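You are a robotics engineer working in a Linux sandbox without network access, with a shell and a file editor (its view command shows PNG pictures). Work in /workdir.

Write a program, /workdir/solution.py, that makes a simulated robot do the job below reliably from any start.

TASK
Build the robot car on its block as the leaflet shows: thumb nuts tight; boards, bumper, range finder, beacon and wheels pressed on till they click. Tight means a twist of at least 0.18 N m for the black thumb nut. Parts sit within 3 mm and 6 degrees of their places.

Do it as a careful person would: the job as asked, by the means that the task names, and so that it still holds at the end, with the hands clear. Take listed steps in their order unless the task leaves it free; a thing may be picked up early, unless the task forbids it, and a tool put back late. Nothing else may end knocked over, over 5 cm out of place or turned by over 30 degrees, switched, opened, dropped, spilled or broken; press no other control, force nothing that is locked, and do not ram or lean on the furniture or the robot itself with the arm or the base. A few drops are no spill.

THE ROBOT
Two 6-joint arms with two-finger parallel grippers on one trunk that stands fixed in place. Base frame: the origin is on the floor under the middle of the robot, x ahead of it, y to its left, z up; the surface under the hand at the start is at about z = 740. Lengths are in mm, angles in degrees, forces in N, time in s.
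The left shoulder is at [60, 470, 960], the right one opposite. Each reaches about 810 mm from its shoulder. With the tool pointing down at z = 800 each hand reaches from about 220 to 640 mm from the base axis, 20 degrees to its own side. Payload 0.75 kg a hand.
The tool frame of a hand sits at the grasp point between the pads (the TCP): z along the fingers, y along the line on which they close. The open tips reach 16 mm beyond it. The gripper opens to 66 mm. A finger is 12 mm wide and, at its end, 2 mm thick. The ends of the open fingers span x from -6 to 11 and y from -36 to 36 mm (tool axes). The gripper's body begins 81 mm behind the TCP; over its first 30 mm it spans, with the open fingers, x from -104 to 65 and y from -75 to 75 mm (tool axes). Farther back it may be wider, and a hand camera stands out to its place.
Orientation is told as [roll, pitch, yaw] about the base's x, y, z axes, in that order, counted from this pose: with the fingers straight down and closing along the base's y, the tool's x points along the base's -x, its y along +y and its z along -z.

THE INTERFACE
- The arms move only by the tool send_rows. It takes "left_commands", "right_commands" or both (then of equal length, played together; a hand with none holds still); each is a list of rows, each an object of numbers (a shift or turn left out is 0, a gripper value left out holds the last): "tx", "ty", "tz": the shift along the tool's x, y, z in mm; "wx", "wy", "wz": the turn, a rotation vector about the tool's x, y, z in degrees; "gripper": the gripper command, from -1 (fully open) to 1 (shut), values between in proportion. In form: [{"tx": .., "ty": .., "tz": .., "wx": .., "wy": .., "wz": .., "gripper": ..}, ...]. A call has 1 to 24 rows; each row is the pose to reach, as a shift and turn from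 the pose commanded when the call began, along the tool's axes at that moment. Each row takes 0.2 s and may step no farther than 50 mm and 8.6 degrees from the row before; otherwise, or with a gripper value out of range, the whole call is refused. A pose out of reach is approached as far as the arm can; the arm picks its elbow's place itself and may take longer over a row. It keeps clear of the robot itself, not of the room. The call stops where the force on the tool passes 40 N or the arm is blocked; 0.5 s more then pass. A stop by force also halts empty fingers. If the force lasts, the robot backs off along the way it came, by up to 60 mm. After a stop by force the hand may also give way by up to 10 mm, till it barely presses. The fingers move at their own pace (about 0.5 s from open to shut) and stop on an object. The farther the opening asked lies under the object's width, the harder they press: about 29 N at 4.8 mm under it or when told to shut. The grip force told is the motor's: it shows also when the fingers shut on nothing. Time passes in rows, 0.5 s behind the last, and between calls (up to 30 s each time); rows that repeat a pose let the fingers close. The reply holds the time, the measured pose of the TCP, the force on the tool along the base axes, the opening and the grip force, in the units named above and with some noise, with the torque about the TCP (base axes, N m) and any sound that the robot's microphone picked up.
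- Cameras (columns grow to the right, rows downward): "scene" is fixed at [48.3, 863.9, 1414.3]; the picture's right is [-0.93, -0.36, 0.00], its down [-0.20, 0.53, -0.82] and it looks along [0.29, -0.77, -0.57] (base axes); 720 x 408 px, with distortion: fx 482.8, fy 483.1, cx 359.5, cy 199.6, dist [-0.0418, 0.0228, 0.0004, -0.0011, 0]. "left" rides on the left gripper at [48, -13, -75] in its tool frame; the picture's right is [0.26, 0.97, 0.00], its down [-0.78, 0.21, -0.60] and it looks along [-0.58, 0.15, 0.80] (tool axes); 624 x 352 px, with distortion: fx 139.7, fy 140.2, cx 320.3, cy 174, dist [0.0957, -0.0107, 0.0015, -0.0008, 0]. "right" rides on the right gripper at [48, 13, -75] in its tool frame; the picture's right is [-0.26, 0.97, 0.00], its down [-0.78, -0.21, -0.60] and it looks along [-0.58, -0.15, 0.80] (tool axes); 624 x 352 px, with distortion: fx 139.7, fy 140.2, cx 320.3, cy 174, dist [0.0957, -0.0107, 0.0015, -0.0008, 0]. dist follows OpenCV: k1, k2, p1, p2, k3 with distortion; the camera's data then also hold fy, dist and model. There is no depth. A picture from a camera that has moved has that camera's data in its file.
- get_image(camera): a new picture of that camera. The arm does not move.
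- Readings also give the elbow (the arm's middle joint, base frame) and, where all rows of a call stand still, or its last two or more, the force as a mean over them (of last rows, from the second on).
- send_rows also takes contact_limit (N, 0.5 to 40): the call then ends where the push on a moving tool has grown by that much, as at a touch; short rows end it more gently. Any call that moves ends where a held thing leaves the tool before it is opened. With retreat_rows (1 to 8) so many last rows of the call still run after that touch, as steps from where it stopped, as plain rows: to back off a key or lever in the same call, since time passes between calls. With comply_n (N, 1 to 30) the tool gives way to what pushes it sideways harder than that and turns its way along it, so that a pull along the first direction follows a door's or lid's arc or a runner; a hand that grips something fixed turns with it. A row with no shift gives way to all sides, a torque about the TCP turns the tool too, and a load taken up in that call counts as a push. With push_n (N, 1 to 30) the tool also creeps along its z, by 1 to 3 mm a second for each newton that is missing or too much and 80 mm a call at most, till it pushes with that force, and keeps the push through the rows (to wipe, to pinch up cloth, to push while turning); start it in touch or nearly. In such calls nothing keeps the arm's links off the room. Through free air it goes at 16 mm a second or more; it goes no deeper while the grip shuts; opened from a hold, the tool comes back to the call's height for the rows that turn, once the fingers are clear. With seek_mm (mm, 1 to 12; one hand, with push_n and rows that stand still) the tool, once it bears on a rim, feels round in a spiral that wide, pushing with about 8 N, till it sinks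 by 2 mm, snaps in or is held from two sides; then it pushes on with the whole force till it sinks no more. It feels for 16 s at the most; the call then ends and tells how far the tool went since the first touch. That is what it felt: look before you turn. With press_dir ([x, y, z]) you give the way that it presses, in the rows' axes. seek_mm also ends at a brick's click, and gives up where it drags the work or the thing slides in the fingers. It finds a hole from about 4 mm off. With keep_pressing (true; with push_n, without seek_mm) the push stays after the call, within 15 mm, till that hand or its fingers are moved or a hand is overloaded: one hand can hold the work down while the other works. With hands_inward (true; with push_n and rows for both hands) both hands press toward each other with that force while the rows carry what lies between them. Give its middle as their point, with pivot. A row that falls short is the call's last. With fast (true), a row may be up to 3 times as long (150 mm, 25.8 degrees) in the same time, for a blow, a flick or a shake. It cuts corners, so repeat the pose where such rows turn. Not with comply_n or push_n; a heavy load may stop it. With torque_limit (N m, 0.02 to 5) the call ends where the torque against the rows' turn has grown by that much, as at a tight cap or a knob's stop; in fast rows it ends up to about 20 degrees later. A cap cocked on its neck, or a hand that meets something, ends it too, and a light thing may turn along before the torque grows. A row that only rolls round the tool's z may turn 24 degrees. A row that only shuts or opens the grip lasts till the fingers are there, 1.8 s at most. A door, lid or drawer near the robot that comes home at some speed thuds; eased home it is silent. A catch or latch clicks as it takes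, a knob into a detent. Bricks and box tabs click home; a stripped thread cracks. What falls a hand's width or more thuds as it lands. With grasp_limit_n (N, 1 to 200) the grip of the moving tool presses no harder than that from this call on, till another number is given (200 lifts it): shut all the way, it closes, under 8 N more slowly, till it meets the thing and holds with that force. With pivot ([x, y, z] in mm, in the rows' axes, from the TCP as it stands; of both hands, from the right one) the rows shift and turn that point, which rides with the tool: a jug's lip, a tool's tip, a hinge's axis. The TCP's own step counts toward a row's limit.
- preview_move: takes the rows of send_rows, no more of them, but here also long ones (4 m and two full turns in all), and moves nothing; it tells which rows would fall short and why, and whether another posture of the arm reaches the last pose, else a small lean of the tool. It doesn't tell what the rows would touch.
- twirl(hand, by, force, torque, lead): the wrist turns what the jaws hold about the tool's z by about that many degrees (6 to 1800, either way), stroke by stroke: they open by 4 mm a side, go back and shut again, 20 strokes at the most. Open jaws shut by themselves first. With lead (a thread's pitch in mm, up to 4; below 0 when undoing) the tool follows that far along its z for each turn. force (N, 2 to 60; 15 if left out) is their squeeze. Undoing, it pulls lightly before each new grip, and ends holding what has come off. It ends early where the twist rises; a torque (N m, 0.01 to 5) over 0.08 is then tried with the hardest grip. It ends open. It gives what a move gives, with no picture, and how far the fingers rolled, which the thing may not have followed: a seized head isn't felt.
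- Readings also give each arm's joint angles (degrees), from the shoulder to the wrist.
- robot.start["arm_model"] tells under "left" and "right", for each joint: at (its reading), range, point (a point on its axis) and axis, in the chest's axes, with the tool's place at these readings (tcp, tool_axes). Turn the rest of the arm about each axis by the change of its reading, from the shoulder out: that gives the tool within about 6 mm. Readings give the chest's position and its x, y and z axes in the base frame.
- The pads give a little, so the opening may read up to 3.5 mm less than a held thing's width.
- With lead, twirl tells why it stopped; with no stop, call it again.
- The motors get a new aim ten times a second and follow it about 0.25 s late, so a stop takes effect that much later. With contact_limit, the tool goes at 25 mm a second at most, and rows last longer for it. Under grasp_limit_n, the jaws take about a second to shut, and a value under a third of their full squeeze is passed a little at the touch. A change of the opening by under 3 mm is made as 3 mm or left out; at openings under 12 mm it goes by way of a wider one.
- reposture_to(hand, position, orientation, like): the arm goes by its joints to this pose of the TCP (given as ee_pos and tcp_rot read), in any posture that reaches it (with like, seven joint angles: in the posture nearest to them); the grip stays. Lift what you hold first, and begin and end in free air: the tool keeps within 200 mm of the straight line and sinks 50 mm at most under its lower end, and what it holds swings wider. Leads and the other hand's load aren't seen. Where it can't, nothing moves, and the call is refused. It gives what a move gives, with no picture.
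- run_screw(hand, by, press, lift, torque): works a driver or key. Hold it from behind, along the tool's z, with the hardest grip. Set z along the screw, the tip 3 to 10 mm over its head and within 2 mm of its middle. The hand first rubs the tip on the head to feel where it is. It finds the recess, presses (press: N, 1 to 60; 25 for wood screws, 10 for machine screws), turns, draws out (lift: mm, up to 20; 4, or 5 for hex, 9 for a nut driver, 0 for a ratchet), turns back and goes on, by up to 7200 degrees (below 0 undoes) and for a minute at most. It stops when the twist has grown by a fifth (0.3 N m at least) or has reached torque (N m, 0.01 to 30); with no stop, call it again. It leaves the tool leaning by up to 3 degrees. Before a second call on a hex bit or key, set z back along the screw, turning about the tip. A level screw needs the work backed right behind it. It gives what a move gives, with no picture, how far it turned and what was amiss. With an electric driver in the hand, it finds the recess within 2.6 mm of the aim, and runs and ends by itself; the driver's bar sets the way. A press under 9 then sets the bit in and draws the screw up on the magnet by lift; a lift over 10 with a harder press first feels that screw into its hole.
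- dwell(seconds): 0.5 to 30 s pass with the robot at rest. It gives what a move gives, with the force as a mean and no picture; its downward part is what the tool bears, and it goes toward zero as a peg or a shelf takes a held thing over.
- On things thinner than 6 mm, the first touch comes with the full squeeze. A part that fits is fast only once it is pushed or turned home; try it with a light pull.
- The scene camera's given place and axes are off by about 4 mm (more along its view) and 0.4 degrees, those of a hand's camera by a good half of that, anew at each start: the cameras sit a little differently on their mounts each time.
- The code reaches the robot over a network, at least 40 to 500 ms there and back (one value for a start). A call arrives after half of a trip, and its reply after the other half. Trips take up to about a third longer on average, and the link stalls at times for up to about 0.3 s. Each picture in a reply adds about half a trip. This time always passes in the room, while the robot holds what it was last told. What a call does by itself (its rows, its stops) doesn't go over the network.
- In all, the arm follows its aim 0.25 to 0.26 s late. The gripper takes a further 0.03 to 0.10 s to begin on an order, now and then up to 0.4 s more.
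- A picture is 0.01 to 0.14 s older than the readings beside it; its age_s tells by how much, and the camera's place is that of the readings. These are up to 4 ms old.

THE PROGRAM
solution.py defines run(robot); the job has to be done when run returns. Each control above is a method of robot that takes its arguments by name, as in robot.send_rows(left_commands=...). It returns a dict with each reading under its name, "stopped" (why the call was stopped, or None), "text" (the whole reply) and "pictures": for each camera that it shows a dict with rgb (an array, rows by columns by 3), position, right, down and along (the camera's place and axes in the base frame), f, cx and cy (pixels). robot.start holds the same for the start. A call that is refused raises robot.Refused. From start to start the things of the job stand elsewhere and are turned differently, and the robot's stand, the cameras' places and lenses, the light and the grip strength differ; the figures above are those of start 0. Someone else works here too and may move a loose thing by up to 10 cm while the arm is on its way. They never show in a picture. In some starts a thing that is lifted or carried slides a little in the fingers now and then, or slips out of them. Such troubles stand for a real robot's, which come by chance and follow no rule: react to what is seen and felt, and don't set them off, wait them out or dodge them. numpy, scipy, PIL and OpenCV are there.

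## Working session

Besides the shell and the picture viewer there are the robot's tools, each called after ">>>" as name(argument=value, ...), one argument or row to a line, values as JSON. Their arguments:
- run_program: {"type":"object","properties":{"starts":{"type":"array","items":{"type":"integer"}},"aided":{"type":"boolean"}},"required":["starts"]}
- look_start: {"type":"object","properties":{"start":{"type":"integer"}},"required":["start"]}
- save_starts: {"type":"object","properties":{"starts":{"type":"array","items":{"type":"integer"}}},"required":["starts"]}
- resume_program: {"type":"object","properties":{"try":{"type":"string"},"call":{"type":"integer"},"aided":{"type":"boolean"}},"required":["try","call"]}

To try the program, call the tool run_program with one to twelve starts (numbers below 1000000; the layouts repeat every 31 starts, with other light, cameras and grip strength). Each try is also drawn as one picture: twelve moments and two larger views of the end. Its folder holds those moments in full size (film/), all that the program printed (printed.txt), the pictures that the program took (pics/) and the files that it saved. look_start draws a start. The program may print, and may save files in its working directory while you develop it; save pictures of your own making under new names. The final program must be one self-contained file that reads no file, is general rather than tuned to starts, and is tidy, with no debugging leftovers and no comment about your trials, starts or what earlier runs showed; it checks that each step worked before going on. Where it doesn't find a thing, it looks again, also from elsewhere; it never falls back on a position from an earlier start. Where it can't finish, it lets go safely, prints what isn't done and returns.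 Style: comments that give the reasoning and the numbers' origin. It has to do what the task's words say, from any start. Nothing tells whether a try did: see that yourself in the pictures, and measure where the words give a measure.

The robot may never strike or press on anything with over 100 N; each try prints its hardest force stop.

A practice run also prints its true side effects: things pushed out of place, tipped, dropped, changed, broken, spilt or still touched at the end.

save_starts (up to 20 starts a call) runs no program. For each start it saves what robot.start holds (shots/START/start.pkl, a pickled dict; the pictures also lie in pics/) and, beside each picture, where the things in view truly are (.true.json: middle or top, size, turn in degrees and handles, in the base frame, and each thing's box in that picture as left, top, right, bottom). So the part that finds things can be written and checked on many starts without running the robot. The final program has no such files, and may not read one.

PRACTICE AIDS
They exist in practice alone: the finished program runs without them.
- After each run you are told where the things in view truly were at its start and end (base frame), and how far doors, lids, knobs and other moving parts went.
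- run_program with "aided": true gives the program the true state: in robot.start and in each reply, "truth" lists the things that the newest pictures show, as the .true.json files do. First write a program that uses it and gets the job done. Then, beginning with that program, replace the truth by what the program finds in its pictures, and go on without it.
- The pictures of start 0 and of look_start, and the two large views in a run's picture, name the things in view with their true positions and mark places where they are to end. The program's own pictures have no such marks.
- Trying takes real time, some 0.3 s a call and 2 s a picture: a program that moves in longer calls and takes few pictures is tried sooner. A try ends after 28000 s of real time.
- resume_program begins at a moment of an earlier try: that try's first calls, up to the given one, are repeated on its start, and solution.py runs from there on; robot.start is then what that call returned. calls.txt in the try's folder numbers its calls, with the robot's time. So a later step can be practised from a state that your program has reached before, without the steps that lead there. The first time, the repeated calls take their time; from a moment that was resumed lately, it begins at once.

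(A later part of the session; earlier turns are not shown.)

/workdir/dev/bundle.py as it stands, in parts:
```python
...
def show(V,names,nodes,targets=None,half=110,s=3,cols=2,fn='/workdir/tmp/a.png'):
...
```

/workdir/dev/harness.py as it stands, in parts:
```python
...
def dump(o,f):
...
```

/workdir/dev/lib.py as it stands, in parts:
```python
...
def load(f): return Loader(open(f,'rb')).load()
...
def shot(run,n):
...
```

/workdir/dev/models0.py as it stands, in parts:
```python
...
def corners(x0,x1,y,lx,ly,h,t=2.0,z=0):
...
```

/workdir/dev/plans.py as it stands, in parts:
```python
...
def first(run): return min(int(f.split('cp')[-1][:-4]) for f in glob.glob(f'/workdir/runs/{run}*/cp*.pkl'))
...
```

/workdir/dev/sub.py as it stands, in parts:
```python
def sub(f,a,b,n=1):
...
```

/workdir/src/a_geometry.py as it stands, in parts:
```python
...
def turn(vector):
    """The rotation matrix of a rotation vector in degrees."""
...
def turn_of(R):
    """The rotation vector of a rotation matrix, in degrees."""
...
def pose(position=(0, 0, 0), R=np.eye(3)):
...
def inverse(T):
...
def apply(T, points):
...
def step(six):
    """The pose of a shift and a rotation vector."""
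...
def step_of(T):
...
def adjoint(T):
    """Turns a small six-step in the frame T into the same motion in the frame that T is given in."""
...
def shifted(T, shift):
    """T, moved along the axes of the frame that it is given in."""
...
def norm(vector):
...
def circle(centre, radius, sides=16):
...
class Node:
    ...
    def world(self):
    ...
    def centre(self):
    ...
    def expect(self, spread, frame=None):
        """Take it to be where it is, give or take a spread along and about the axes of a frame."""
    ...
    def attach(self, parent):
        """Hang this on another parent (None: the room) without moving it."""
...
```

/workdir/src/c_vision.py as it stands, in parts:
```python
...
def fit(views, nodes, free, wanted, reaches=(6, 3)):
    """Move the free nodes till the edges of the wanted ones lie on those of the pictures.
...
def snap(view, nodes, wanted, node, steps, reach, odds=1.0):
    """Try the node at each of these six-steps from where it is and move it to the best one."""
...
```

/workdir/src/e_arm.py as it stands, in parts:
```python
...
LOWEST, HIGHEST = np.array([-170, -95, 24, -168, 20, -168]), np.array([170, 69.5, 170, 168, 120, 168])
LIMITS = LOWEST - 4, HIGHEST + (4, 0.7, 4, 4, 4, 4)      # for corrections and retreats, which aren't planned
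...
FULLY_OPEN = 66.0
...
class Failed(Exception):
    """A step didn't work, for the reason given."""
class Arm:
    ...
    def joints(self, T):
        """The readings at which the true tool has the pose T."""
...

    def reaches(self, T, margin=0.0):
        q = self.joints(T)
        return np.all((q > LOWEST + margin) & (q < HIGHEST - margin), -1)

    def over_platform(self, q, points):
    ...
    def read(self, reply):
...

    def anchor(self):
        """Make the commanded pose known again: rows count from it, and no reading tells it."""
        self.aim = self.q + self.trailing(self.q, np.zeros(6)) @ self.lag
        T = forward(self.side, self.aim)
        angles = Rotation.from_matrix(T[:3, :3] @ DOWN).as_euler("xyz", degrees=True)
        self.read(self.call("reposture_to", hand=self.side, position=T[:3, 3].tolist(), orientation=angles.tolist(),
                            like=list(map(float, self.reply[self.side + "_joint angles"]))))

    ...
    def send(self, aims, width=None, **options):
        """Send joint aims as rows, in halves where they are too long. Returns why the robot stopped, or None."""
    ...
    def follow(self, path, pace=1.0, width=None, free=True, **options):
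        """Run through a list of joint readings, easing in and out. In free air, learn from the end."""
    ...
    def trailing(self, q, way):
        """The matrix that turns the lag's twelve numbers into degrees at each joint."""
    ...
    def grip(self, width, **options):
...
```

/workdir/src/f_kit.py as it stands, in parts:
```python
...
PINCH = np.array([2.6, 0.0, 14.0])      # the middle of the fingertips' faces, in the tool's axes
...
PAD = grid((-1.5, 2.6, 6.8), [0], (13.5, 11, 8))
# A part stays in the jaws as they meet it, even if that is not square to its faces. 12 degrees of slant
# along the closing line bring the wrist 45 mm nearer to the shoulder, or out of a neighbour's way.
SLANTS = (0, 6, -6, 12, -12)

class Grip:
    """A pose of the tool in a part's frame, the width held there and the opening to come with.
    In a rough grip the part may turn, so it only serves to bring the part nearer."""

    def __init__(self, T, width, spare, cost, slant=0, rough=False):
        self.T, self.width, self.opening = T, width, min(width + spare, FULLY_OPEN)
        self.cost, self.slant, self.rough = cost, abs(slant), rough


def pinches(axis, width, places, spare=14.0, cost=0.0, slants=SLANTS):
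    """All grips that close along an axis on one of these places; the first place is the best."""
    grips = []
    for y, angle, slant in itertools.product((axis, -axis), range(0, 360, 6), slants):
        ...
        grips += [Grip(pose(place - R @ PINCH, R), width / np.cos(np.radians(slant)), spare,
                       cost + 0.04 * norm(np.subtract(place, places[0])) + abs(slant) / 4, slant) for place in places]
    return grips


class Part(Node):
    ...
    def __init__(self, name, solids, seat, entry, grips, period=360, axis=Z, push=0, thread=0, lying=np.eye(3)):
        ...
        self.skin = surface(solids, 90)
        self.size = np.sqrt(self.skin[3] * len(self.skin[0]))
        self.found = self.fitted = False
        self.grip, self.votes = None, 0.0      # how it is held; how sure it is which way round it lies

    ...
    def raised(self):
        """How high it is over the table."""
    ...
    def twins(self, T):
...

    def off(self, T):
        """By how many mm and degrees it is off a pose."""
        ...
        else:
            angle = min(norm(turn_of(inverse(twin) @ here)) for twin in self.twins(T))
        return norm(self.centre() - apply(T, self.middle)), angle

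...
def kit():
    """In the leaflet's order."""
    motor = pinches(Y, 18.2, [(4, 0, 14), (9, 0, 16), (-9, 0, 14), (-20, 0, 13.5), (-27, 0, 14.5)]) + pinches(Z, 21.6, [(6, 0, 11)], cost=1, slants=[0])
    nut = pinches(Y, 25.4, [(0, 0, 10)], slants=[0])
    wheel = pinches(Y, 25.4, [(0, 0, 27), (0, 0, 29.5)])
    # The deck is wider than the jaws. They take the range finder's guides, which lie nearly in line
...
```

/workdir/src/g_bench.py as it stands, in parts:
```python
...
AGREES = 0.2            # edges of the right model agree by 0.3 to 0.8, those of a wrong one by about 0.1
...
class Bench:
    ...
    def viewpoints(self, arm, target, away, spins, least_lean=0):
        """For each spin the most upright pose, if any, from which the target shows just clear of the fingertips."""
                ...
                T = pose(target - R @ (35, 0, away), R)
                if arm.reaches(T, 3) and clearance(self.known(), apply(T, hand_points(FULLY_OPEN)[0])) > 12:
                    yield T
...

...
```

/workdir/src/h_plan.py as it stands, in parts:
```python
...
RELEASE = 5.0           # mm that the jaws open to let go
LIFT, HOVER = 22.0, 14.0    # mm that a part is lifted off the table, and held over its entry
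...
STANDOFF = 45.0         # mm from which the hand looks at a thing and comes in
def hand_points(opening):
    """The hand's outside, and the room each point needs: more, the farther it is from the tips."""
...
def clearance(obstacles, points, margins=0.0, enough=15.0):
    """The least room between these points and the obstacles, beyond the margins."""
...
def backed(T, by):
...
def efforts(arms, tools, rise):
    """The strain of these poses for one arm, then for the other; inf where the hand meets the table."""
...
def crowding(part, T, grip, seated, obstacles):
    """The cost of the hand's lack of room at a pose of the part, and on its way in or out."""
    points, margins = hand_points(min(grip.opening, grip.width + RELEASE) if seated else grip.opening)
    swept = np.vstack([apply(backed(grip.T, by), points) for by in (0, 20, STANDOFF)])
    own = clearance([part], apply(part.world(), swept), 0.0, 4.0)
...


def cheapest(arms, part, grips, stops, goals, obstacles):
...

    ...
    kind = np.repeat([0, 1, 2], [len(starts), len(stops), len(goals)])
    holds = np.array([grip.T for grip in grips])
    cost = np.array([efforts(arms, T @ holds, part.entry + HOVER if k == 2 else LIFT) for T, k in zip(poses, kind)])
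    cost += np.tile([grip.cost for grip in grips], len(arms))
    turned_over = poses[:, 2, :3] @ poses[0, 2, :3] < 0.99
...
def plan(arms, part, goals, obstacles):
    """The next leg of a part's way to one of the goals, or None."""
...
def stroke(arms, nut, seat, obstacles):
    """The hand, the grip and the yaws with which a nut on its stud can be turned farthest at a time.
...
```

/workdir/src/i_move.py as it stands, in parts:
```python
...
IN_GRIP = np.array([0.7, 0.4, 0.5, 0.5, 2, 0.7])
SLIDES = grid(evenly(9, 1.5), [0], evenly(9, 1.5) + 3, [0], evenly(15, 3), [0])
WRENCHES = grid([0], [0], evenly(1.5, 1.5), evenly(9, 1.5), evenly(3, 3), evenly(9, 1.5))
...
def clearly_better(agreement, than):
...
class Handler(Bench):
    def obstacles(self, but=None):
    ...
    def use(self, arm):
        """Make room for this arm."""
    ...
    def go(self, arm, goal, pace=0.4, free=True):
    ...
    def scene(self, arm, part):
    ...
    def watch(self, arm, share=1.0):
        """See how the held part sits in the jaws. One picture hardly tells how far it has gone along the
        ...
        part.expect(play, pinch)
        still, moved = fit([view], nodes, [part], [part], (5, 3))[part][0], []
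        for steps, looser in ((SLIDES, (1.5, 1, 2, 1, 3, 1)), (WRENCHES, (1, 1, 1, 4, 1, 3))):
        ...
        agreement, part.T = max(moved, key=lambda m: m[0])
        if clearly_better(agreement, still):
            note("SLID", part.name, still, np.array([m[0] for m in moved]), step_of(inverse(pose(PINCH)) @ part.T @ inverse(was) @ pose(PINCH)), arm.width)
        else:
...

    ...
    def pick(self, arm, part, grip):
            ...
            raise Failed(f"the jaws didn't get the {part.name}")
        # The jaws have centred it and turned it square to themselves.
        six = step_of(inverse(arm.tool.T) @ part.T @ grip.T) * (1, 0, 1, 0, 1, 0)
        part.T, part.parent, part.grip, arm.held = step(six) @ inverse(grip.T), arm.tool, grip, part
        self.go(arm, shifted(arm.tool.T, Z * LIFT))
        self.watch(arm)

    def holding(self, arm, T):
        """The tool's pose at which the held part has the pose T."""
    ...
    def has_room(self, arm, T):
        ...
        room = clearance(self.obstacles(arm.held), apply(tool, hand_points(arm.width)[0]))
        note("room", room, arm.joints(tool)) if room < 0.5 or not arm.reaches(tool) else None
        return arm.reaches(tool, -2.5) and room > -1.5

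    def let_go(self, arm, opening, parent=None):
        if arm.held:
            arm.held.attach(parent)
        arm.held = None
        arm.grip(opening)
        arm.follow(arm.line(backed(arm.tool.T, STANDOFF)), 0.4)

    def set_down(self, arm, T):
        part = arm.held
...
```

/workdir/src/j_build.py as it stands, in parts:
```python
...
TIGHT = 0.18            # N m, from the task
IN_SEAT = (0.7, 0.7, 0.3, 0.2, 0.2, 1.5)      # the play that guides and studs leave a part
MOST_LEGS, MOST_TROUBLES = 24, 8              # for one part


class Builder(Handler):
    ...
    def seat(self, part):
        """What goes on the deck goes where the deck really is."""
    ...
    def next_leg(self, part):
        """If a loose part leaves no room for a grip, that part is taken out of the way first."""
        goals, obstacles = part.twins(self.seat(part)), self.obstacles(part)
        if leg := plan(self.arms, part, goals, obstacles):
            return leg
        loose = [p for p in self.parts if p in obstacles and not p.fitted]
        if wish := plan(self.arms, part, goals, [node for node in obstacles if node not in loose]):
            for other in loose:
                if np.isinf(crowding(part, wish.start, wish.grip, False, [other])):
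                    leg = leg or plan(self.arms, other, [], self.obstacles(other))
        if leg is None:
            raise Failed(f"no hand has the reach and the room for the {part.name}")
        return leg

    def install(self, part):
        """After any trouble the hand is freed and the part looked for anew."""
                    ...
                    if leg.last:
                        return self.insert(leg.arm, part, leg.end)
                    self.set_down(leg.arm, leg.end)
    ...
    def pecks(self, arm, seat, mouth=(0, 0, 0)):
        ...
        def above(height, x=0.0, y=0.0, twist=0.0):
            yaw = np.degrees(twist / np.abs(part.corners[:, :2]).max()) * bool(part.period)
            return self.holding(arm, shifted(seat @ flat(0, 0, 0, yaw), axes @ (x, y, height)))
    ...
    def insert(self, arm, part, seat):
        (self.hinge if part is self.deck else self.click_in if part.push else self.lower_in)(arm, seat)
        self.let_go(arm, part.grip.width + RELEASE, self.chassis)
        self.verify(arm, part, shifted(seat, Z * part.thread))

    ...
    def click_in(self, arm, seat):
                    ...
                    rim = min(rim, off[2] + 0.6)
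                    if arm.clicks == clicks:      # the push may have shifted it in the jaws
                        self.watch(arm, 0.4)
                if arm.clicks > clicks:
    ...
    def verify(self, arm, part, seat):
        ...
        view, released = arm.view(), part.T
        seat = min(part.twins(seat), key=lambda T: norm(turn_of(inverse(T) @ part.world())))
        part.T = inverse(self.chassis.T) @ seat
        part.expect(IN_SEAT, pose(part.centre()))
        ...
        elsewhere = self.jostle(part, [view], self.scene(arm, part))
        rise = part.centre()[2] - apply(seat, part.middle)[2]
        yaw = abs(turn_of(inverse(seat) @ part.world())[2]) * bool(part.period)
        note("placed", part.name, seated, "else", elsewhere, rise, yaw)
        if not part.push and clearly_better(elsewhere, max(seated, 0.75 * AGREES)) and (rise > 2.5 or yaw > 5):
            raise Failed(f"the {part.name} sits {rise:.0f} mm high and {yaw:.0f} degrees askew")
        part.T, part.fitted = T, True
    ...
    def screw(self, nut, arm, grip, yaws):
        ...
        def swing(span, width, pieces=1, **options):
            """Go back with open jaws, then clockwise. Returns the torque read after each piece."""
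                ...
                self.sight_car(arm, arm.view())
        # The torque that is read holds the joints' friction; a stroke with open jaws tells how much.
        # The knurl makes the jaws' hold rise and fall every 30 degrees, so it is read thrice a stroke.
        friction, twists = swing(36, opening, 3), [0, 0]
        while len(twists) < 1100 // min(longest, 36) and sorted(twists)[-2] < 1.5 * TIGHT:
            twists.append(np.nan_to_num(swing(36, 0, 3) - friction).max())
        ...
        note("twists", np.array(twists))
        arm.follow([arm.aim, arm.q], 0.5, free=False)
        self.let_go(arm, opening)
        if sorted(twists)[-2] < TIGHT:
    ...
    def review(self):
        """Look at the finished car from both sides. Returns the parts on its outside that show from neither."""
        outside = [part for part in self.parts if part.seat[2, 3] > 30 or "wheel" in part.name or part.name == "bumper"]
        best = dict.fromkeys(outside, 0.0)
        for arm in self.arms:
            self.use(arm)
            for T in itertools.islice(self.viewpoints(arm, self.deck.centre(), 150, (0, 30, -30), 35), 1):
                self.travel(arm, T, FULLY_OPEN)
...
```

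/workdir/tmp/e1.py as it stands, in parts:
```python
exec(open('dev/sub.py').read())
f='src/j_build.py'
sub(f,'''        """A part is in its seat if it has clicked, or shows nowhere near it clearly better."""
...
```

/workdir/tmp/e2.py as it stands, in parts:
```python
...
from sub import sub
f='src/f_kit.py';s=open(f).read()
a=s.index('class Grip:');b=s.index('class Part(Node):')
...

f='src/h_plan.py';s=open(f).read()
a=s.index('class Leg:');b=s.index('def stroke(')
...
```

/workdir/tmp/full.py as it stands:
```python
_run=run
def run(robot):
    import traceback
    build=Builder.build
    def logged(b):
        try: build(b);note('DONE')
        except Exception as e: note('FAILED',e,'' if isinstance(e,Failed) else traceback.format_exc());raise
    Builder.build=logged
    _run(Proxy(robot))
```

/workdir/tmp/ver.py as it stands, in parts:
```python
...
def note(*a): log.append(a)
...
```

View /workdir/tmp/a.png

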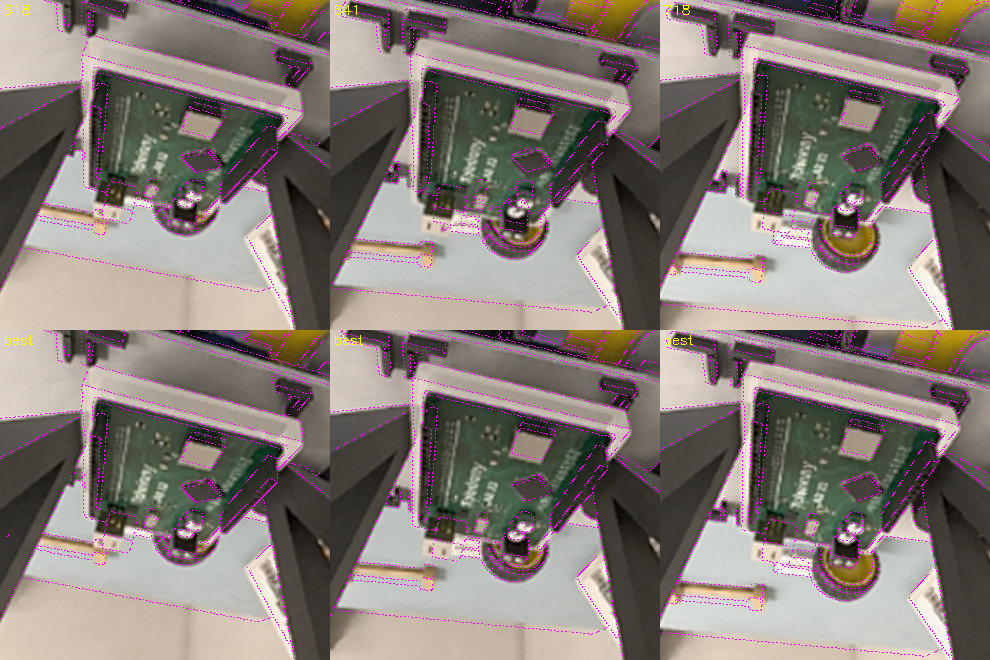

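```bash
cd /workdir && cat src/c_vision.py | sed -n '120,278p'
```

```text
    """The colours on short lines across edges, each averaged over 2 px along its edge."""
    line = np.arange(-half, half + 0.01, PROFILE_STEP)
    at = pixels[:, None] + normals[:, None] * line[:, None]
    along = (normals[:, ::-1] * (1, -1))[:, None]
    return sum(cv2.remap(image, np.float32(at + side * along), None, cv2.INTER_LINEAR,
                         borderMode=cv2.BORDER_REPLICATE) for side in (-0.8, 0, 0.8)) / 3


class Edges:
    """Points on the drawn edges of the wanted nodes, and how well the picture matches each of
    them at every shift across the edge, up to reach pixels."""

    def __init__(self, view, nodes, wanted, reach):
        self.view, self.count = view, 0
        left, top, right, bottom = window = view.window(wanted, HALF_PROFILE + 3)
        if right - left < 8 or bottom - top < 8:
            return
        colour, nearness, number, owners = draw(view, nodes, window)
        drawn = soften(colour, 2, view.blur)
        rank = np.array([nodes.index(n) for n, _ in owners] + [-1])
        is_wanted = np.array([n in wanted for n, _ in owners] + [False])

        # An edge belongs to the nearer solid; where two touch, to the node that is listed later.
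        grey = colour @ np.float32([1.0, 1.3, 0.7])
        found = []
        for dv, du in ((0, 1), (1, 0)):
            v, u = np.nonzero(np.abs(grey[dv:, du:] - grey[:len(grey) - dv, :grey.shape[1] - du]) > 12)
            a, b = number[v, u], number[v + dv, u + du]
            second = nearness[v + dv, u + du] > nearness[v, u] * (1 + 0.02 * np.sign(rank[a] - rank[b]))
            own = np.where(second, b, a)
            near = np.where(second, nearness[v + dv, u + du], nearness[v, u])
            found.append(np.c_[(u + du / 2) / 2 - 0.25, (v + dv / 2) / 2 - 0.25, near, own][is_wanted[own]])
        found = np.vstack(found)

        # Keep the clearest straight piece of edge in each cell of 3 px.
        gx, gy = (cv2.Sobel(drawn, cv2.CV_32F, *d, scale=1 / 8) for d in ((1, 0), (0, 1)))
        u, v = np.round(found[:, :2]).astype(int).T
        xx, xy, yy = (cv2.blur((p * q) @ np.ones(3, np.float32), (3, 3))[v, u]
                      for p, q in ((gx, gx), (gx, gy), (gy, gy)))
        clear = np.hypot(xx - yy, 2 * xy)
        usable = cv2.erode(view.usable.astype(np.uint8), np.ones((7, 7)))[v + top, u + left] > 0
        keep = np.nonzero(usable & (clear > 0.6 * (xx + yy)) & (clear > 25))[0]
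        keep = keep[np.argsort(-clear[keep])]
        keep = keep[np.unique(u[keep] // 3 * 1000 + v[keep] // 3, return_index=True)[1]]
        if not len(keep):
            return
        angle = 0.5 * np.arctan2(2 * xy, xx - yy)[keep]
        self.normals, local = np.c_[np.cos(angle), np.sin(angle)], found[keep, :2]
        self.pixels, self.count = local + (left, top), len(keep)
        self.solids = [owners[int(i)][1] for i in found[keep, 3]]
        self.nodes, self.owner = nodes, rank[found[keep, 3].astype(int)]
        rays = np.c_[(self.pixels - CENTRE) / FOCAL, np.ones(len(keep))]
        depth, T = 1 / found[keep, 2:3], view.camera.world()
        self.points = apply(T, rays * depth)
        # How many pixels a point's picture moves across its edge per mm, along the room's axes.
        self.slopes = np.c_[self.normals, -(self.normals * rays[:, :2]).sum(1)] * FOCAL / depth @ T[:3, :3].T

        # Correlation ignores light and shade; contrast and hue have to be of the right kind, too.
        model = profiles(drawn, local, self.normals, HALF_PROFILE)
        seen = profiles(view.image, self.pixels, self.normals, HALF_PROFILE + reach)
        seen = np.lib.stride_tricks.sliding_window_view(seen, model.shape[1], 1)
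        model_mean, seen_mean = model.mean(1), seen.mean(3)
        model, seen = model - model_mean[:, None], seen - seen_mean[..., None]
        model_size = np.sqrt((model ** 2).sum((1, 2)))[:, None] + 1e-3
        seen_size = np.sqrt(np.einsum("nscl,nscl->ns", seen, seen)) + 1e-3
        self.correlation = np.einsum("nlc,nscl->ns", model, seen) / model_size / seen_size
        tint = np.log((seen_mean + 12).clip(1) / (model_mean[:, None] + 12))
        light = tint.mean(2)
        shade = np.clip(np.median(light), -0.7, 0.2)                  # the hand shades what is near it
        self.score = (np.clip((self.correlation - 0.5) / 0.5, 0, 1) ** 2
                      * np.exp(-0.5 * ((np.log(seen_size / model_size) - light) / 0.9) ** 2
                               - 0.5 * ((light - shade) / 0.7) ** 2 - 0.5 * tint.var(2) / 0.2 ** 2))
        self.strength = np.minimum(model_size[:, 0] / (model_mean.mean(1) + 12), 2.0)
        self.shifts = np.arange(-reach, reach + 0.01, PROFILE_STEP)

        # The three best peaks of each point, placed between the samples by a parabola.
        before, mid, after = self.correlation[:, :-2], self.correlation[:, 1:-1], self.correlation[:, 2:]
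        height = np.where((mid >= before) & (mid > after), self.score[:, 1:-1], 0)
        place = self.shifts[1:-1] + PROFILE_STEP * 0.5 * (after - before) / np.maximum(2 * mid - before - after, 1e-6)
        best = np.argsort(-height, 1)[:, :3]
        self.peak_shift = np.take_along_axis(place, best, 1).clip(-reach, reach)
        self.peak_score = np.take_along_axis(height, best, 1)

    def jacobian(self, free):
        """Pixels across each edge per mm and degree of the free nodes' own six steps."""
        J = np.zeros((self.count, 6 * len(free)))
        for i, node in enumerate(free):
            moves = np.array([node in n.chain() for n in self.nodes], float)[self.owner]
            moves -= node in self.view.camera.chain()
            W = node.world()
            slopes, arms = self.slopes @ W[:3, :3], apply(inverse(W), self.points)
            J[:, 6 * i:6 * i + 6] = np.c_[slopes, np.cross(arms, slopes) * np.pi / 180] * moves[:, None]
        return J

    def of(self, node):
        return self.owner == self.nodes.index(node)

    def targets(self, predicted, width):
        """For each point the peak that best suits the predicted shift, and its weight."""
        weights = self.peak_score / (1 + ((self.peak_shift - predicted[:, None]) / width) ** 2) ** 2
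        best = weights.argmax(1)[:, None]
        return np.take_along_axis(self.peak_shift, best, 1)[:, 0], np.take_along_axis(weights, best, 1)[:, 0]


def fit(views, nodes, free, wanted, reaches=(6, 3)):
    """Move the free nodes till the edges of the wanted ones lie on those of the pictures.

    The free nodes are left with their new covariance. Returns for each wanted node how well its
    edge points were found where they belong (0 to 1) and how many there are.
    """
    prior = np.linalg.inv(block_diag(*(node.covariance for node in free)))
    for reach in reaches:
        sets = [e for e in (Edges(view, nodes, wanted, reach) for view in views) if e.count]
        jacobians = [e.jacobian(free) for e in sets]
        offset = np.concatenate([step_of(inverse(node.expected) @ node.T) for node in free])
        move = np.zeros(len(prior))
        for width in np.geomspace(reach * 0.7, max(reach * 0.15, 0.6), 7):
            H, g = prior.copy(), -prior @ offset
            for edges, J in zip(sets, jacobians):
                shift, weight = edges.targets(J @ move, width)
                weight = weight / EDGE_NOISE ** 2
                H += J.T @ (J * weight[:, None])
                g += J.T @ (weight * shift)
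            move = np.linalg.solve(H, g)
        for i, node in enumerate(free):
            node.T = node.T @ step(move[6 * i:6 * i + 6])
    covariance = np.linalg.inv(H)
    for i, node in enumerate(free):
        node.covariance = covariance[6 * i:6 * i + 6, 6 * i:6 * i + 6]
    agreement = {}
    for node in wanted:
        found, strength = np.hstack([np.array([e.targets(J @ move, 1.5)[1], e.strength])[:, e.of(node)]
                                     for e, J in zip(sets, jacobians)] + [np.zeros((2, 0))])
        agreement[node] = (found @ strength / (strength.sum() + 1e-9), len(found))
    return agreement


def snap(view, nodes, wanted, node, steps, reach, odds=1.0):
    """Try the node at each of these six-steps from where it is and move it to the best one."""
    edges = Edges(view, nodes, wanted, reach)
    if not edges.count:
        return
    some = np.arange(0, edges.count, 1 + edges.count // 400)
    shifts = steps @ edges.jacobian([node])[some].T
    index = np.round((shifts + reach) / PROFILE_STEP).astype(int).clip(-1, len(edges.shifts))
    total = np.pad(edges.score, ((0, 0), (0, 1)))[some, index].mean(1) * odds
    node.T = node.T @ step(steps[total.argmax()])


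def rather(view, nodes, node, other):
    """Compare pixel by pixel, for details too small to have edges: above 0 if the picture is more
    like the node as it is, below 0 if it is more like the node at the other pose."""
    left, top, right, bottom = window = view.window([node], 8)
    drawn = []
    for node.T in (other, node.T):
        drawn.append(soften(draw(view, nodes, window)[0], 2, view.blur).sum(2))
    seen, mean, change = view.image[top:bottom, left:right].sum(2), (drawn[0] + drawn[1]) / 2, drawn[1] - drawn[0]
    light = cv2.GaussianBlur(seen, (0, 0), 4) / cv2.GaussianBlur(mean, (0, 0), 4)
    return float(((seen / light - mean) * change).sum())
```

```bash
cd /workdir && cat > tmp/w.py <<'E'
exec(open('/workdir/dev/lib.py').read())
out=[]
for run in sys.argv[2:]:
  for f in sorted(glob.glob(f'runs/{run}/st*.pkl'),key=lambda f:int(f.split('st')[-1][:-4])):
    n=int(f.split('st')[-1][:-4]);S=pickle.load(open(f,'rb'))
    if not any(x[2] for x in S['arms']): continue
    b,arm,view,part=shot(run,n)
    if arm.held is not part: continue
    pinch=arm.tool.T@pose(PINCH);nodes,was=b.scene(arm,part),part.T;play=IN_GRIP
    part.expect(play,pinch);(still,cnt),moved=fit([view],nodes,[part],[part],(5,3))[part],[];Ts=part.T
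    for steps,looser in ((SLIDES,(1.5,1,2,1,3,1)),(WRENCHES,(1,1,1,4,1,3))):
        part.T,shifts=was,steps[:,:3]@pinch[:3,:3].T
        odds=1-0.025*np.linalg.norm(shifts[:,:2],axis=1)-0.005*np.abs(shifts[:,2])
        snap(view,nodes,[part],part,steps@adjoint(inverse(part.world())@pinch).T,28,odds)
        part.expect(play*looser,pinch);moved.append((fit([view],nodes,[part],[part],(8,5,3))[part][0],part.T))
    g,T=max(moved,key=lambda m:m[0]);d=step_of(inverse(pose(PINCH))@T@inverse(was)@pose(PINCH))
    out.append((run,n,part.name,still,cnt,g,d))
pickle.dump(out,open(sys.argv[1],'wb'))
E
(timeout 560 python tmp/w.py tmp/o1.pkl 047_start2 047_start7 045_start1 &  timeout 560 python tmp/w.py tmp/o2.pkl 047_start8 045_start3 045_start4 045_start5; wait) 2>&1 | tail -3
python - <<'E'
import pickle,numpy as np
np.set_printoptions(suppress=True,precision=1)
o=pickle.load(open('/workdir/tmp/o1.pkl','rb'))+pickle.load(open('/workdir/tmp/o2.pkl','rb'));print(len(o))
for r,n,p,s,c,g,d in o:
    if g>1.04*s+0.5/np.sqrt(c+1): print(r,n,p,f'{s:.2f}/{c} {g:.2f} z={(g-s)*np.sqrt(c):.1f}',d,'OLD'*int(g>1.3*s+.05))
E
```

```text
Traceback (most recent call last):
  File "<stdin>", line 3, in <module>
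FileNotFoundError: [Errno 2] No such file or directory: '/workdir/tmp/o1.pkl'
```

```bash
cd /workdir && sed -i 's/^    out.append((run,n,part.name,still,cnt,g,d))/    print(run,n,part.name.replace(" ","_"),round(still,3),cnt,round(g,3),*d.round(1),flush=True)/; /^pickle.dump/d' tmp/w.py && cp tmp/w.py tmp/wat.py && export OMP_NUM_THREADS=1 OPENBLAS_NUM_THREADS=1 && (nohup python tmp/wat.py x 047_start2 047_start7 045_start1 > tmp/o1.txt 2>&1 &) ; (nohup python tmp/wat.py x 047_start8 045_start3 045_start4 045_start5 > tmp/o2.txt 2>&1 &); sleep 20; cat tmp/o1.txt; env | grep -i thread; head -30 src/a_geometry.py
```

```text
047_start2 56 left_motor 0.473 212 0.479 -0.1 0.0 -0.1 0.3 -0.7 -0.4
047_start2 58 left_motor 0.423 218 0.443 0.1 0.0 -0.2 0.0 0.1 -0.7
047_start2 60 left_motor 0.409 216 0.422 0.1 -0.0 -0.4 -0.0 0.2 -0.2
047_start2 87 right_motor 0.432 177 0.435 -0.1 -0.1 0.2 -0.0 -0.2 0.0
047_start2 89 right_motor 0.434 178 0.436 0.0 0.0 -0.1 -0.1 -0.0 0.1
047_start2 91 right_motor 0.421 176 0.419 0.0 0.0 -0.2 0.0 -0.0 0.1
047_start2 107 cell_pack 0.411 322 0.412 0.1 -0.1 -0.2 0.0 1.0 -0.1
OPENBLAS_NUM_THREADS=1
OMP_NUM_THREADS=1
import contextlib
import copy
import itertools

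import cv2
import numpy as np
from scipy.linalg import block_diag
from scipy.spatial import ConvexHull
from scipy.spatial.transform import Rotation

# ----------------------------------------------------------------------------------------------
# Poses: 4 x 4 matrices, mm and degrees.
# ----------------------------------------------------------------------------------------------

X, Y, Z = np.eye(3)


def turn(vector):
    """The rotation matrix of a rotation vector in degrees."""
    return cv2.Rodrigues(np.radians(np.array(vector, float)))[0]


def turn_of(R):
    """The rotation vector of a rotation matrix, in degrees."""
    return Rotation.from_matrix(R[:3, :3]).as_rotvec(degrees=True)


def pose(position=(0, 0, 0), R=np.eye(3)):
    T = np.eye(4)
    T[:3, :3], T[:3, 3] = R, position
```

```bash
cd /workdir && cp -r src tmp/src_ctx8a && python - <<'E'
exec(open('/workdir/dev/sub.py').read())
f='src/f_kit.py'
sub(f,'''# A part stays in the jaws as they meet it, even if that is not square to its faces. 12 degrees of slant
# along the closing line bring the wrist 45 mm nearer to the shoulder, or out of a neighbour's way.
''','''# The jaws needn't meet a part square to its faces: 12 degrees of slant along the closing line bring the
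# wrist 45 mm nearer to the shoulder, or out of a neighbour's way. A hard part turns half way back.
''')
sub(f,'''    """A pose of the tool in a part's frame, the width held there and the opening to come with.
    In a rough grip the part may turn, so it only serves to bring the part nearer."""

    def __init__(self, T, width, spare, cost, slant=0, rough=False):
        self.T, self.width, self.opening = T, width, min(width + spare, FULLY_OPEN)
        self.cost, self.slant, self.rough = cost, abs(slant), rough
''','''    """A pose of the tool in a part's frame as it comes and once the jaws are shut, the width held there
    and the opening to come with. In a rough grip the part may turn, so it only serves to bring it nearer."""

    def __init__(self, T, width, spare, cost, slant=0, kept=1.0, rough=False):
        self.T, self.shut = T, T @ pose(PINCH, turn(X * slant * (kept - 1))) @ pose(-PINCH)
        self.width, self.opening = width, min(width + spare, FULLY_OPEN)
        self.cost, self.slant, self.rough = cost, abs(slant), rough
''')
sub(f,"cost=0.0, slants=SLANTS):","cost=0.0, slants=SLANTS, kept=0.5):")
sub(f,"+ abs(slant) / 4, slant) for place in places]","+ abs(slant) / 4, slant, kept)\n                  for place in places]")
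sub(f,"wheel = pinches(Y, 25.4, [(0, 0, 27), (0, 0, 29.5)])","wheel = pinches(Y, 25.4, [(0, 0, 27), (0, 0, 29.5)], kept=0.9)")
sub(f,'''    motor = pinches(Y, 18.2, [(4, 0, 14), (9, 0, 16), (-9, 0, 14), (-20, 0, 13.5), (-27, 0, 14.5)]) + pinches(Z, 21.6, [(6, 0, 11)], cost=1, slants=[0])
''','''    motor = (pinches(Y, 18.2, [(4, 0, 14), (9, 0, 16), (-9, 0, 14), (-20, 0, 13.5), (-27, 0, 14.5)])
             + pinches(Z, 21.6, [(6, 0, 11)], cost=1, slants=[0]))
''')
sub(f,'''        self.size = np.sqrt(self.skin[3] * len(self.skin[0]))
''','''        self.size = np.sqrt(self.skin[3] * len(self.skin[0]))
        self.per_degree = np.radians(np.abs(self.corners[:, :2]).max()) if period else np.inf      # mm at its ends
''') if False else None
f='src/h_plan.py'
sub(f,"apply(backed(grip.T, by), points)","apply(backed(grip.shut if seated else grip.T, by), points)")
sub(f,'''    holds = np.array([grip.T for grip in grips])
    cost = np.array([efforts(arms, T @ holds, part.entry + HOVER if k == 2 else LIFT) for T, k in zip(poses, kind)])
''','''    meets, holds = np.array([grip.T for grip in grips]), np.array([grip.shut for grip in grips])
    cost = np.array([efforts(arms, T @ holds, part.entry + HOVER) if k == 2 else efforts(arms, T @ meets, LIFT)
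                     for T, k in zip(poses, kind)])
''')
f='src/e_arm.py'
sub(f,'''    def reaches(self, T, margin=0.0):
        q = self.joints(T)
        return np.all((q > LOWEST + margin) & (q < HIGHEST - margin), -1)
''','''    def slack(self, T):
        """By how many degrees the joints keep off their limits at this pose."""
        q = self.joints(T)
        return np.minimum(q - LIMITS[0], LIMITS[1] - q).min()
''')
sub(f,'''        self.aim = self.q + self.trailing(self.q, np.zeros(6)) @ self.lag
        T = forward''','''        self.aim = self.balanced()
        T = forward''')
sub(f,'''    def anchor(self):''','''    def balanced(self):
        """The aim at which the arm just carries itself where it is."""
        return self.q + self.trailing(self.q, np.zeros(6)) @ self.lag

    def anchor(self):''')
sub('src/g_bench.py',"arm.reaches(T, 3) and","arm.slack(T) > 5.5 and")
f='src/i_move.py'
sub(f,"step(six) @ inverse(grip.T), arm.tool, grip, part\n        self.go(arm, shifted(arm.tool.T, Z * LIFT))","step(six) @ inverse(grip.shut), arm.tool, grip, part\n        self.go(arm, shifted(arm.tool.T, Z * lift))")
sub(f,'''        # The jaws have centred it and turned it square to themselves.
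''','''        lift = LIFT if part.raised() < 30 else max(LIFT, part.entry + HOVER)      # off the car, clear of its stud
        # The jaws have centred it and turned it square to themselves.
''')
sub(f,"if room < 0.5 or not arm.reaches(tool) else None\n        return arm.reaches(tool, -2.5) and room > -1.5","if room < 0.5 or arm.slack(tool) < 0.7 else None\n        return arm.slack(tool) > 0.1 and room > -1.5")
sub(f,'''    def let_go(self, arm, opening, parent=None):
        if arm.held:
            arm.held.attach(parent)
        arm.held = None
        arm.grip(opening)
''','''    def let_go(self, arm, opening, parent=None):
        """The arm eases off first, or it would spring away and take the part along."""
        arm.send([arm.balanced()] * 2)
        if arm.held:
            arm.held.attach(parent)
        arm.held = None
        arm.grip(opening)
''')
f='src/j_build.py'
sub(f,'''        (self.hinge if part is self.deck else self.click_in if part.push else self.lower_in)(arm, seat)
        self.let_go(arm, part.grip.width + RELEASE, self.chassis)
''','''        """At the very end of the arm's reach the part goes in tilted, by what the play in its guides allows."""
        tilts = [pose(seat[:3, 3], turn((*axis, 0)) @ seat[:3, :3]) for angle in (0, 2, 4) for axis in circle((0, 0), angle, 8)]
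        tilted = max(tilts, key=lambda T: min(arm.slack(self.holding(arm, shifted(T, -Z * 2))), 1.2))
        note("TILTED", turn_of(tilted @ inverse(seat))) if tilted is not tilts[0] else None
        (self.hinge if part is self.deck else self.click_in if part.push else self.lower_in)(arm, tilted)
        wide = np.vstack([apply(backed(arm.tool.T, by), hand_points(part.grip.opening)[0]) for by in (0, 20, STANDOFF)])
        roomy = clearance(self.obstacles(part), wide) > 3
        self.let_go(arm, part.grip.opening if roomy else min(part.grip.opening, part.grip.width + RELEASE), self.chassis)
''')
sub(f,'''                    if arm.clicks == clicks:      # the push may have shifted it in the jaws
                        self.watch(arm, 0.4)''','''                    if arm.clicks == clicks:      # the push may have turned it in the jaws
                        self.watch(arm)''')
sub(f,'''        rise = part.centre()[2] - apply(seat, part.middle)[2]
        yaw = abs(turn_of(inverse(seat) @ part.world())[2]) * bool(part.period)
        note("placed", part.name, seated, "else", elsewhere, rise, yaw)
        if not part.push and clearly_better(elsewhere, max(seated, 0.75 * AGREES)) and (rise > 2.5 or yaw > 5):
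''','''        if not clearly_better(elsewhere, max(seated, 0.75 * AGREES)):
            part.T = T
        rise = part.centre()[2] - apply(seat, part.middle)[2]
        yaw = abs(turn_of(inverse(seat) @ part.world())[2]) * bool(part.period)
        note("placed", part.name, seated, "else", elsewhere, rise, yaw)
        if not part.push and max(rise, np.radians(yaw) * part.reach) > 2.5:
''')
sub(f,"yaw = np.degrees(twist / np.abs(part.corners[:, :2]).max()) * bool(part.period)","yaw = np.degrees(twist / part.reach) * bool(part.period)")
sub('src/f_kit.py','''        self.size = np.sqrt(self.skin[3] * len(self.skin[0]))
''','''        self.size, self.reach = np.sqrt(self.skin[3] * len(self.skin[0])), np.abs(self.corners[:, :2]).max()
''')
sub(f,"IN_SEAT = (0.7, 0.7, 0.3, 0.2, 0.2, 1.5)      #","IN_SEAT = (0.7, 0.7, 0.3, 0.2, 0.2, 2)        #")
sub(f,'''        # The torque that is read holds the joints' friction; a stroke with open jaws tells how much.
        # The knurl makes the jaws' hold rise and fall every 30 degrees, so it is read thrice a stroke.
        friction, twists = swing(36, opening, 3), [0, 0]
''','''        # The torque that is read holds the joints' friction; strokes with open jaws tell how much at most.
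        # The knurl makes the jaws' hold rise and fall every 30 degrees, so it is read thrice a stroke.
        friction, twists = np.nanmax([0, *swing(36, opening, 3), *swing(36, opening, 3)]), [0, 0]
''')
sub(f,'''        arm.follow([arm.aim, arm.q], 0.5, free=False)
        self.let_go(arm, opening)''','''        self.let_go(arm, opening)''')
sub(f,'''        """Look at the finished car from both sides. Returns the parts on its outside that show from neither."""''','''        """Look at both ends of the finished car from both sides. Returns the outer parts that never show."""''')
sub(f,'''        for arm in self.arms:
            self.use(arm)
            for T in itertools.islice(self.viewpoints(arm, self.deck.centre(), 150, (0, 30, -30), 35), 1):''','''        for arm, end in itertools.product(self.arms, (-90, 40)):
            self.use(arm)
            for T in itertools.islice(self.viewpoints(arm, self.deck.centre() + X * end, 150, (0, 30, -30), 35), 1):''')
E
grep -n "reaches(" src/*.py dev/*.py | grep -v "reaches=" ; cat tmp/o1.txt tmp/o2.txt | wc -l; grep -h -B12 "^twists" runs/04[5-7]*/notes.txt | grep -E "^(3[0-9]|2[0-9]) None [0-9.]+ (31|30)" | cut -c1-60
```

```text
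91
36 None 0.37 31.40 [ 0.12 -0.08  0.15] [-0.11  0.29  0.47]
36 None 1.27 31.30 [0.04 0.02 0.03] [ 0.34 -0.34  0.97]
36 None 0.89 31.30 [0.03 0.02 0.  ] [-0.85 -0.35  0.13]
36 None 2.90 31.20 [0.   0.05 0.02] [-0.17  1.1   0.33]
36 None 1.82 31.20 [0.05 0.02 0.  ] [0.2  0.17 0.53]
36 None 0.28 31.90 [0.04 0.   0.06] [-0.15 -0.19  0.37]
36 None 0.37 31.50 [0.14 0.16 0.08] [ 0.71 -0.87  1.31]
36 None 0.28 31.70 [ 0.    0.03 -0.01] [ 0.21  0.82 -0.07]
36 None 0.36 31.70 [0.18 0.14 0.17] [ 1.52 -1.82  2.16]
36 None 0.28 31.40 [0.08 0.04 0.03] [ 1.09 -0.75  0.88]
```

```bash
cd /workdir && python dev/plans.py 047_start6 047_start6+8 047_start8; cat tmp/o1.txt tmp/o2.txt | awk '{z=($6-$4)*sqrt($5); if (z>0.45) print $0, "z=" z, ($6>1.3*$4+0.05?"OLD":"")}'; cat tmp/o1.txt tmp/o2.txt | wc -l
```

```text
047_start6 [565.  48.] 38s: right motor r55/55s12=19 | motor clamp l6/6=16 l48/48 | bumper l30/30R=29 l18/18 | short spacer r18/18=13 l42/42 | deck r0/0=12 l0/0 | [l24 156] | [l48 28] | controller board r0/0=14 l48/48 | breadboard l0/0=11 l24/24 | battery l60/60=11 | range finder r36/54=10 l12/12 | right wheel r32/43s12=15
047_start6 [573.  48.] 52s: RIGHT MOTOR NONE | motor clamp l6/6=16 l48/48 | bumper l22/22s12=15 | short spacer r18/18=15 l42/42 | deck r0/0=13 l0/0 | [l30 152] | [l48 28] | controller board r0/0=16 l48/48 | breadboard l0/0=11 l30/30 | battery l60/60s6=14 | range finder r36/54=10 l12/12 | right wheel r43/55s12=16
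047_start8 [506.  53.] 20s: right motor r48/48=10 | motor clamp l48/48=10 | deck r0/0=12 l0/0 | [l0 300] | [l42 44] | controller board r48/48=11 | beacon r12/12=9 l42/48 | range finder r0/0=13 r42/48 l6/6 | right wheel r13/36s6=9
047_start2 641 controller_board 0.456 439 0.479 -1.0 0.1 -0.3 0.4 -4.5 -0.2 z=0.481904 
047_start2 660 controller_board 0.437 444 0.471 -1.1 0.1 -0.3 0.3 -4.7 0.0 z=0.716424 
047_start2 797 battery 0.363 147 0.412 -2.0 0.0 1.5 0.0 -4.1 -0.1 z=0.594093 
047_start2 816 beacon 0.425 95 0.474 0.0 -0.2 1.4 -7.7 3.5 -1.4 z=0.477593 
047_start8 549 controller_board 0.449 279 0.477 -0.6 -0.0 0.9 -0.1 -0.6 0.2 z=0.467692 
047_start8 592 battery 0.404 154 0.441 -1.7 0.1 1.6 -0.0 -2.5 -0.3 z=0.459158 
045_start3 91 right_motor 0.448 222 0.484 -1.0 -0.0 0.2 2.7 -2.0 -1.5 z=0.536388 
045_start3 153 motor_clamp 0.307 135 0.37 -0.5 0.2 1.1 0.1 -0.3 0.0 z=0.731994 
159
```

```bash
cd /workdir && python - <<'E'
exec(open('/workdir/dev/sub.py').read())
f='src/j_build.py'
s=open(f).read()
a=s.index('        """If a loose part leaves no room for a grip');b=s.index('    def install(')
s=s[:a]+'''        """If a loose part leaves no room for a grip, that part is taken out of the way first."""
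        seats, obstacles = part.twins(self.seat(part)), self.obstacles(part)
        loose = [p for p in self.parts if p in obstacles and not p.fitted]
        for goals in (seats, [T for seat in seats for T in tilted(seat, MOST_TILT)]):
            if leg := plan(self.arms, part, goals, obstacles):
                return leg
            if wish := plan(self.arms, part, goals, [node for node in obstacles if node not in loose]):
                for other in loose:
                    if np.isinf(crowding(part, wish.start, wish.grip, False, [other])):
                        if leg := plan(self.arms, other, [], self.obstacles(other)):
                            return leg
        raise Failed(f"no hand has the reach and the room for the {part.name}")

'''+s[b:]
open(f,'w').write(s)
sub(f,'''        """At the very end of the arm's reach the part goes in tilted, by what the play in its guides allows."""
        tilts = [pose(seat[:3, 3], turn((*axis, 0)) @ seat[:3, :3]) for angle in (0, 2, 4) for axis in circle((0, 0), angle, 8)]
        tilted = max(tilts, key=lambda T: min(arm.slack(self.holding(arm, shifted(T, -Z * 2))), 1.2))
        note("TILTED", turn_of(tilted @ inverse(seat))) if tilted is not tilts[0] else None
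        (self.hinge if part is self.deck else self.click_in if part.push else self.lower_in)(arm, tilted)
''','''        """Only at the very end of the arm's reach does a part go in tilted."""
        goal = max([seat] + tilted(seat, MOST_TILT / 2) + tilted(seat, MOST_TILT),
                   key=lambda T: min(arm.slack(self.holding(arm, shifted(T, -Z * 2))), 1.2))
        note("TILTED", turn_of(goal @ inverse(seat)), arm.slack(self.holding(arm, shifted(goal, -Z * 2)))) if goal is not seat else None
        (self.hinge if part is self.deck else self.click_in if part.push else self.lower_in)(arm, goal)
''')
sub(f,"return self.insert(leg.arm, part, leg.end)","return self.insert(leg.arm, part, part.twin(self.seat(part), leg.end))")
sub(f,'''        seat = min(part.twins(seat), key=lambda T: norm(turn_of(inverse(T) @ part.world())))
''','''        seat = part.twin(seat, part.world())
''')
sub(f,'''MOST_LEGS, MOST_TROUBLES = 24, 8              # for one part
''','''MOST_TILT = 4.0         # degrees at which a part still goes into guides that leave it 2 mm
MOST_LEGS, MOST_TROUBLES = 24, 8              # for one part


def tilted(T, angle):
    return [pose(T[:3, 3], turn((x, y, 0)) @ T[:3, :3]) for x, y in circle((0, 0), angle, 8)]
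''')
f='src/f_kit.py'
sub(f,'''    def off(self, T):''','''    def twin(self, T, like):
        return min(self.twins(T), key=lambda twin: norm(turn_of(inverse(twin) @ like)))

    def off(self, T):''')
sub(f,"angle = min(norm(turn_of(inverse(twin) @ here)) for twin in self.twins(T))","angle = norm(turn_of(inverse(self.twin(T, here)) @ here))")
f='src/i_move.py'
sub(f,"        still, moved = fit([view], nodes, [part], [part], (5, 3))[part][0], []","        (still, points), moved = fit([view], nodes, [part], [part], (5, 3))[part], []")
sub(f,"        if clearly_better(agreement, still):\n","        if (agreement - still) * np.sqrt(points) > 1.3:        # twice what the looser fit gains by chance\n")
E
cat dev/build.py; python dev/plans.py 047_start6+8 047_start6+16
```

```text
"""python dev/build.py [dev script]: joins src/* into solution.py; with a script, appends the dev harness and it."""
import glob,re,sys
s=''.join(open(f).read() for f in sorted(glob.glob('/workdir/src/*.py')))
s=re.sub(r'\bP\((-?[\d.]+)\)',r'\1',s)
if len(sys.argv)>1: s+='\n\n'+open('/workdir/dev/harness.py').read()+'\n\n'+open(sys.argv[1]).read()
compile(s,'solution.py','exec');open('/workdir/solution.py','w').write(s);print(len(s.splitlines()),'lines')
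047_start6 [573.  48.] 49s: right motor r49/52s12=18 | motor clamp l6/6=16 l48/48 | bumper l22/22s12=15 | short spacer r18/18=15 l42/42 | deck r0/0=13 l0/0 | [l30 152] | [l48 28] | controller board r0/0=16 l48/48 | breadboard l0/0=11 l30/30 | battery l60/60s6=14 | range finder r36/54=10 l12/12 | right wheel r43/55s12=16
047_start6 [581.  48.] 90s: RIGHT MOTOR NONE | motor clamp l6/6=17 l48/48 | bumper l22/22s12=15 | short spacer r18/18=13 l48/49 | deck r0/0=14 l0/0 | [l30 144] | [l48 24] | controller board r0/0=18 l48/48 | breadboard l0/0=11 l30/30 | battery l12/12=20 l61/61s12 | range finder r36/54=11 l12/12 | right wheel r43/55s12=16
```

```bash
cd /workdir && cat tmp/o1.txt tmp/o2.txt | awk '{z=($6-$4)*sqrt($5); if (z>0.7) print $0, "z=" z, ($6>1.3*$4+0.05?"OLD":"")}'; cat tmp/o1.txt tmp/o2.txt | wc -l; pkill -f wat.py; python dev/build.py tmp/full.py
```

```text
047_start2 660 controller_board 0.437 444 0.471 -1.1 0.1 -0.3 0.3 -4.7 0.0 z=0.716424 
047_start7 173 bumper 0.526 178 0.584 0.1 -0.1 0.0 1.6 0.1 -0.8 z=0.773817 
045_start3 153 motor_clamp 0.307 135 0.37 -0.5 0.2 1.1 0.1 -0.3 0.0 z=0.731994 
265
2346 lines
```

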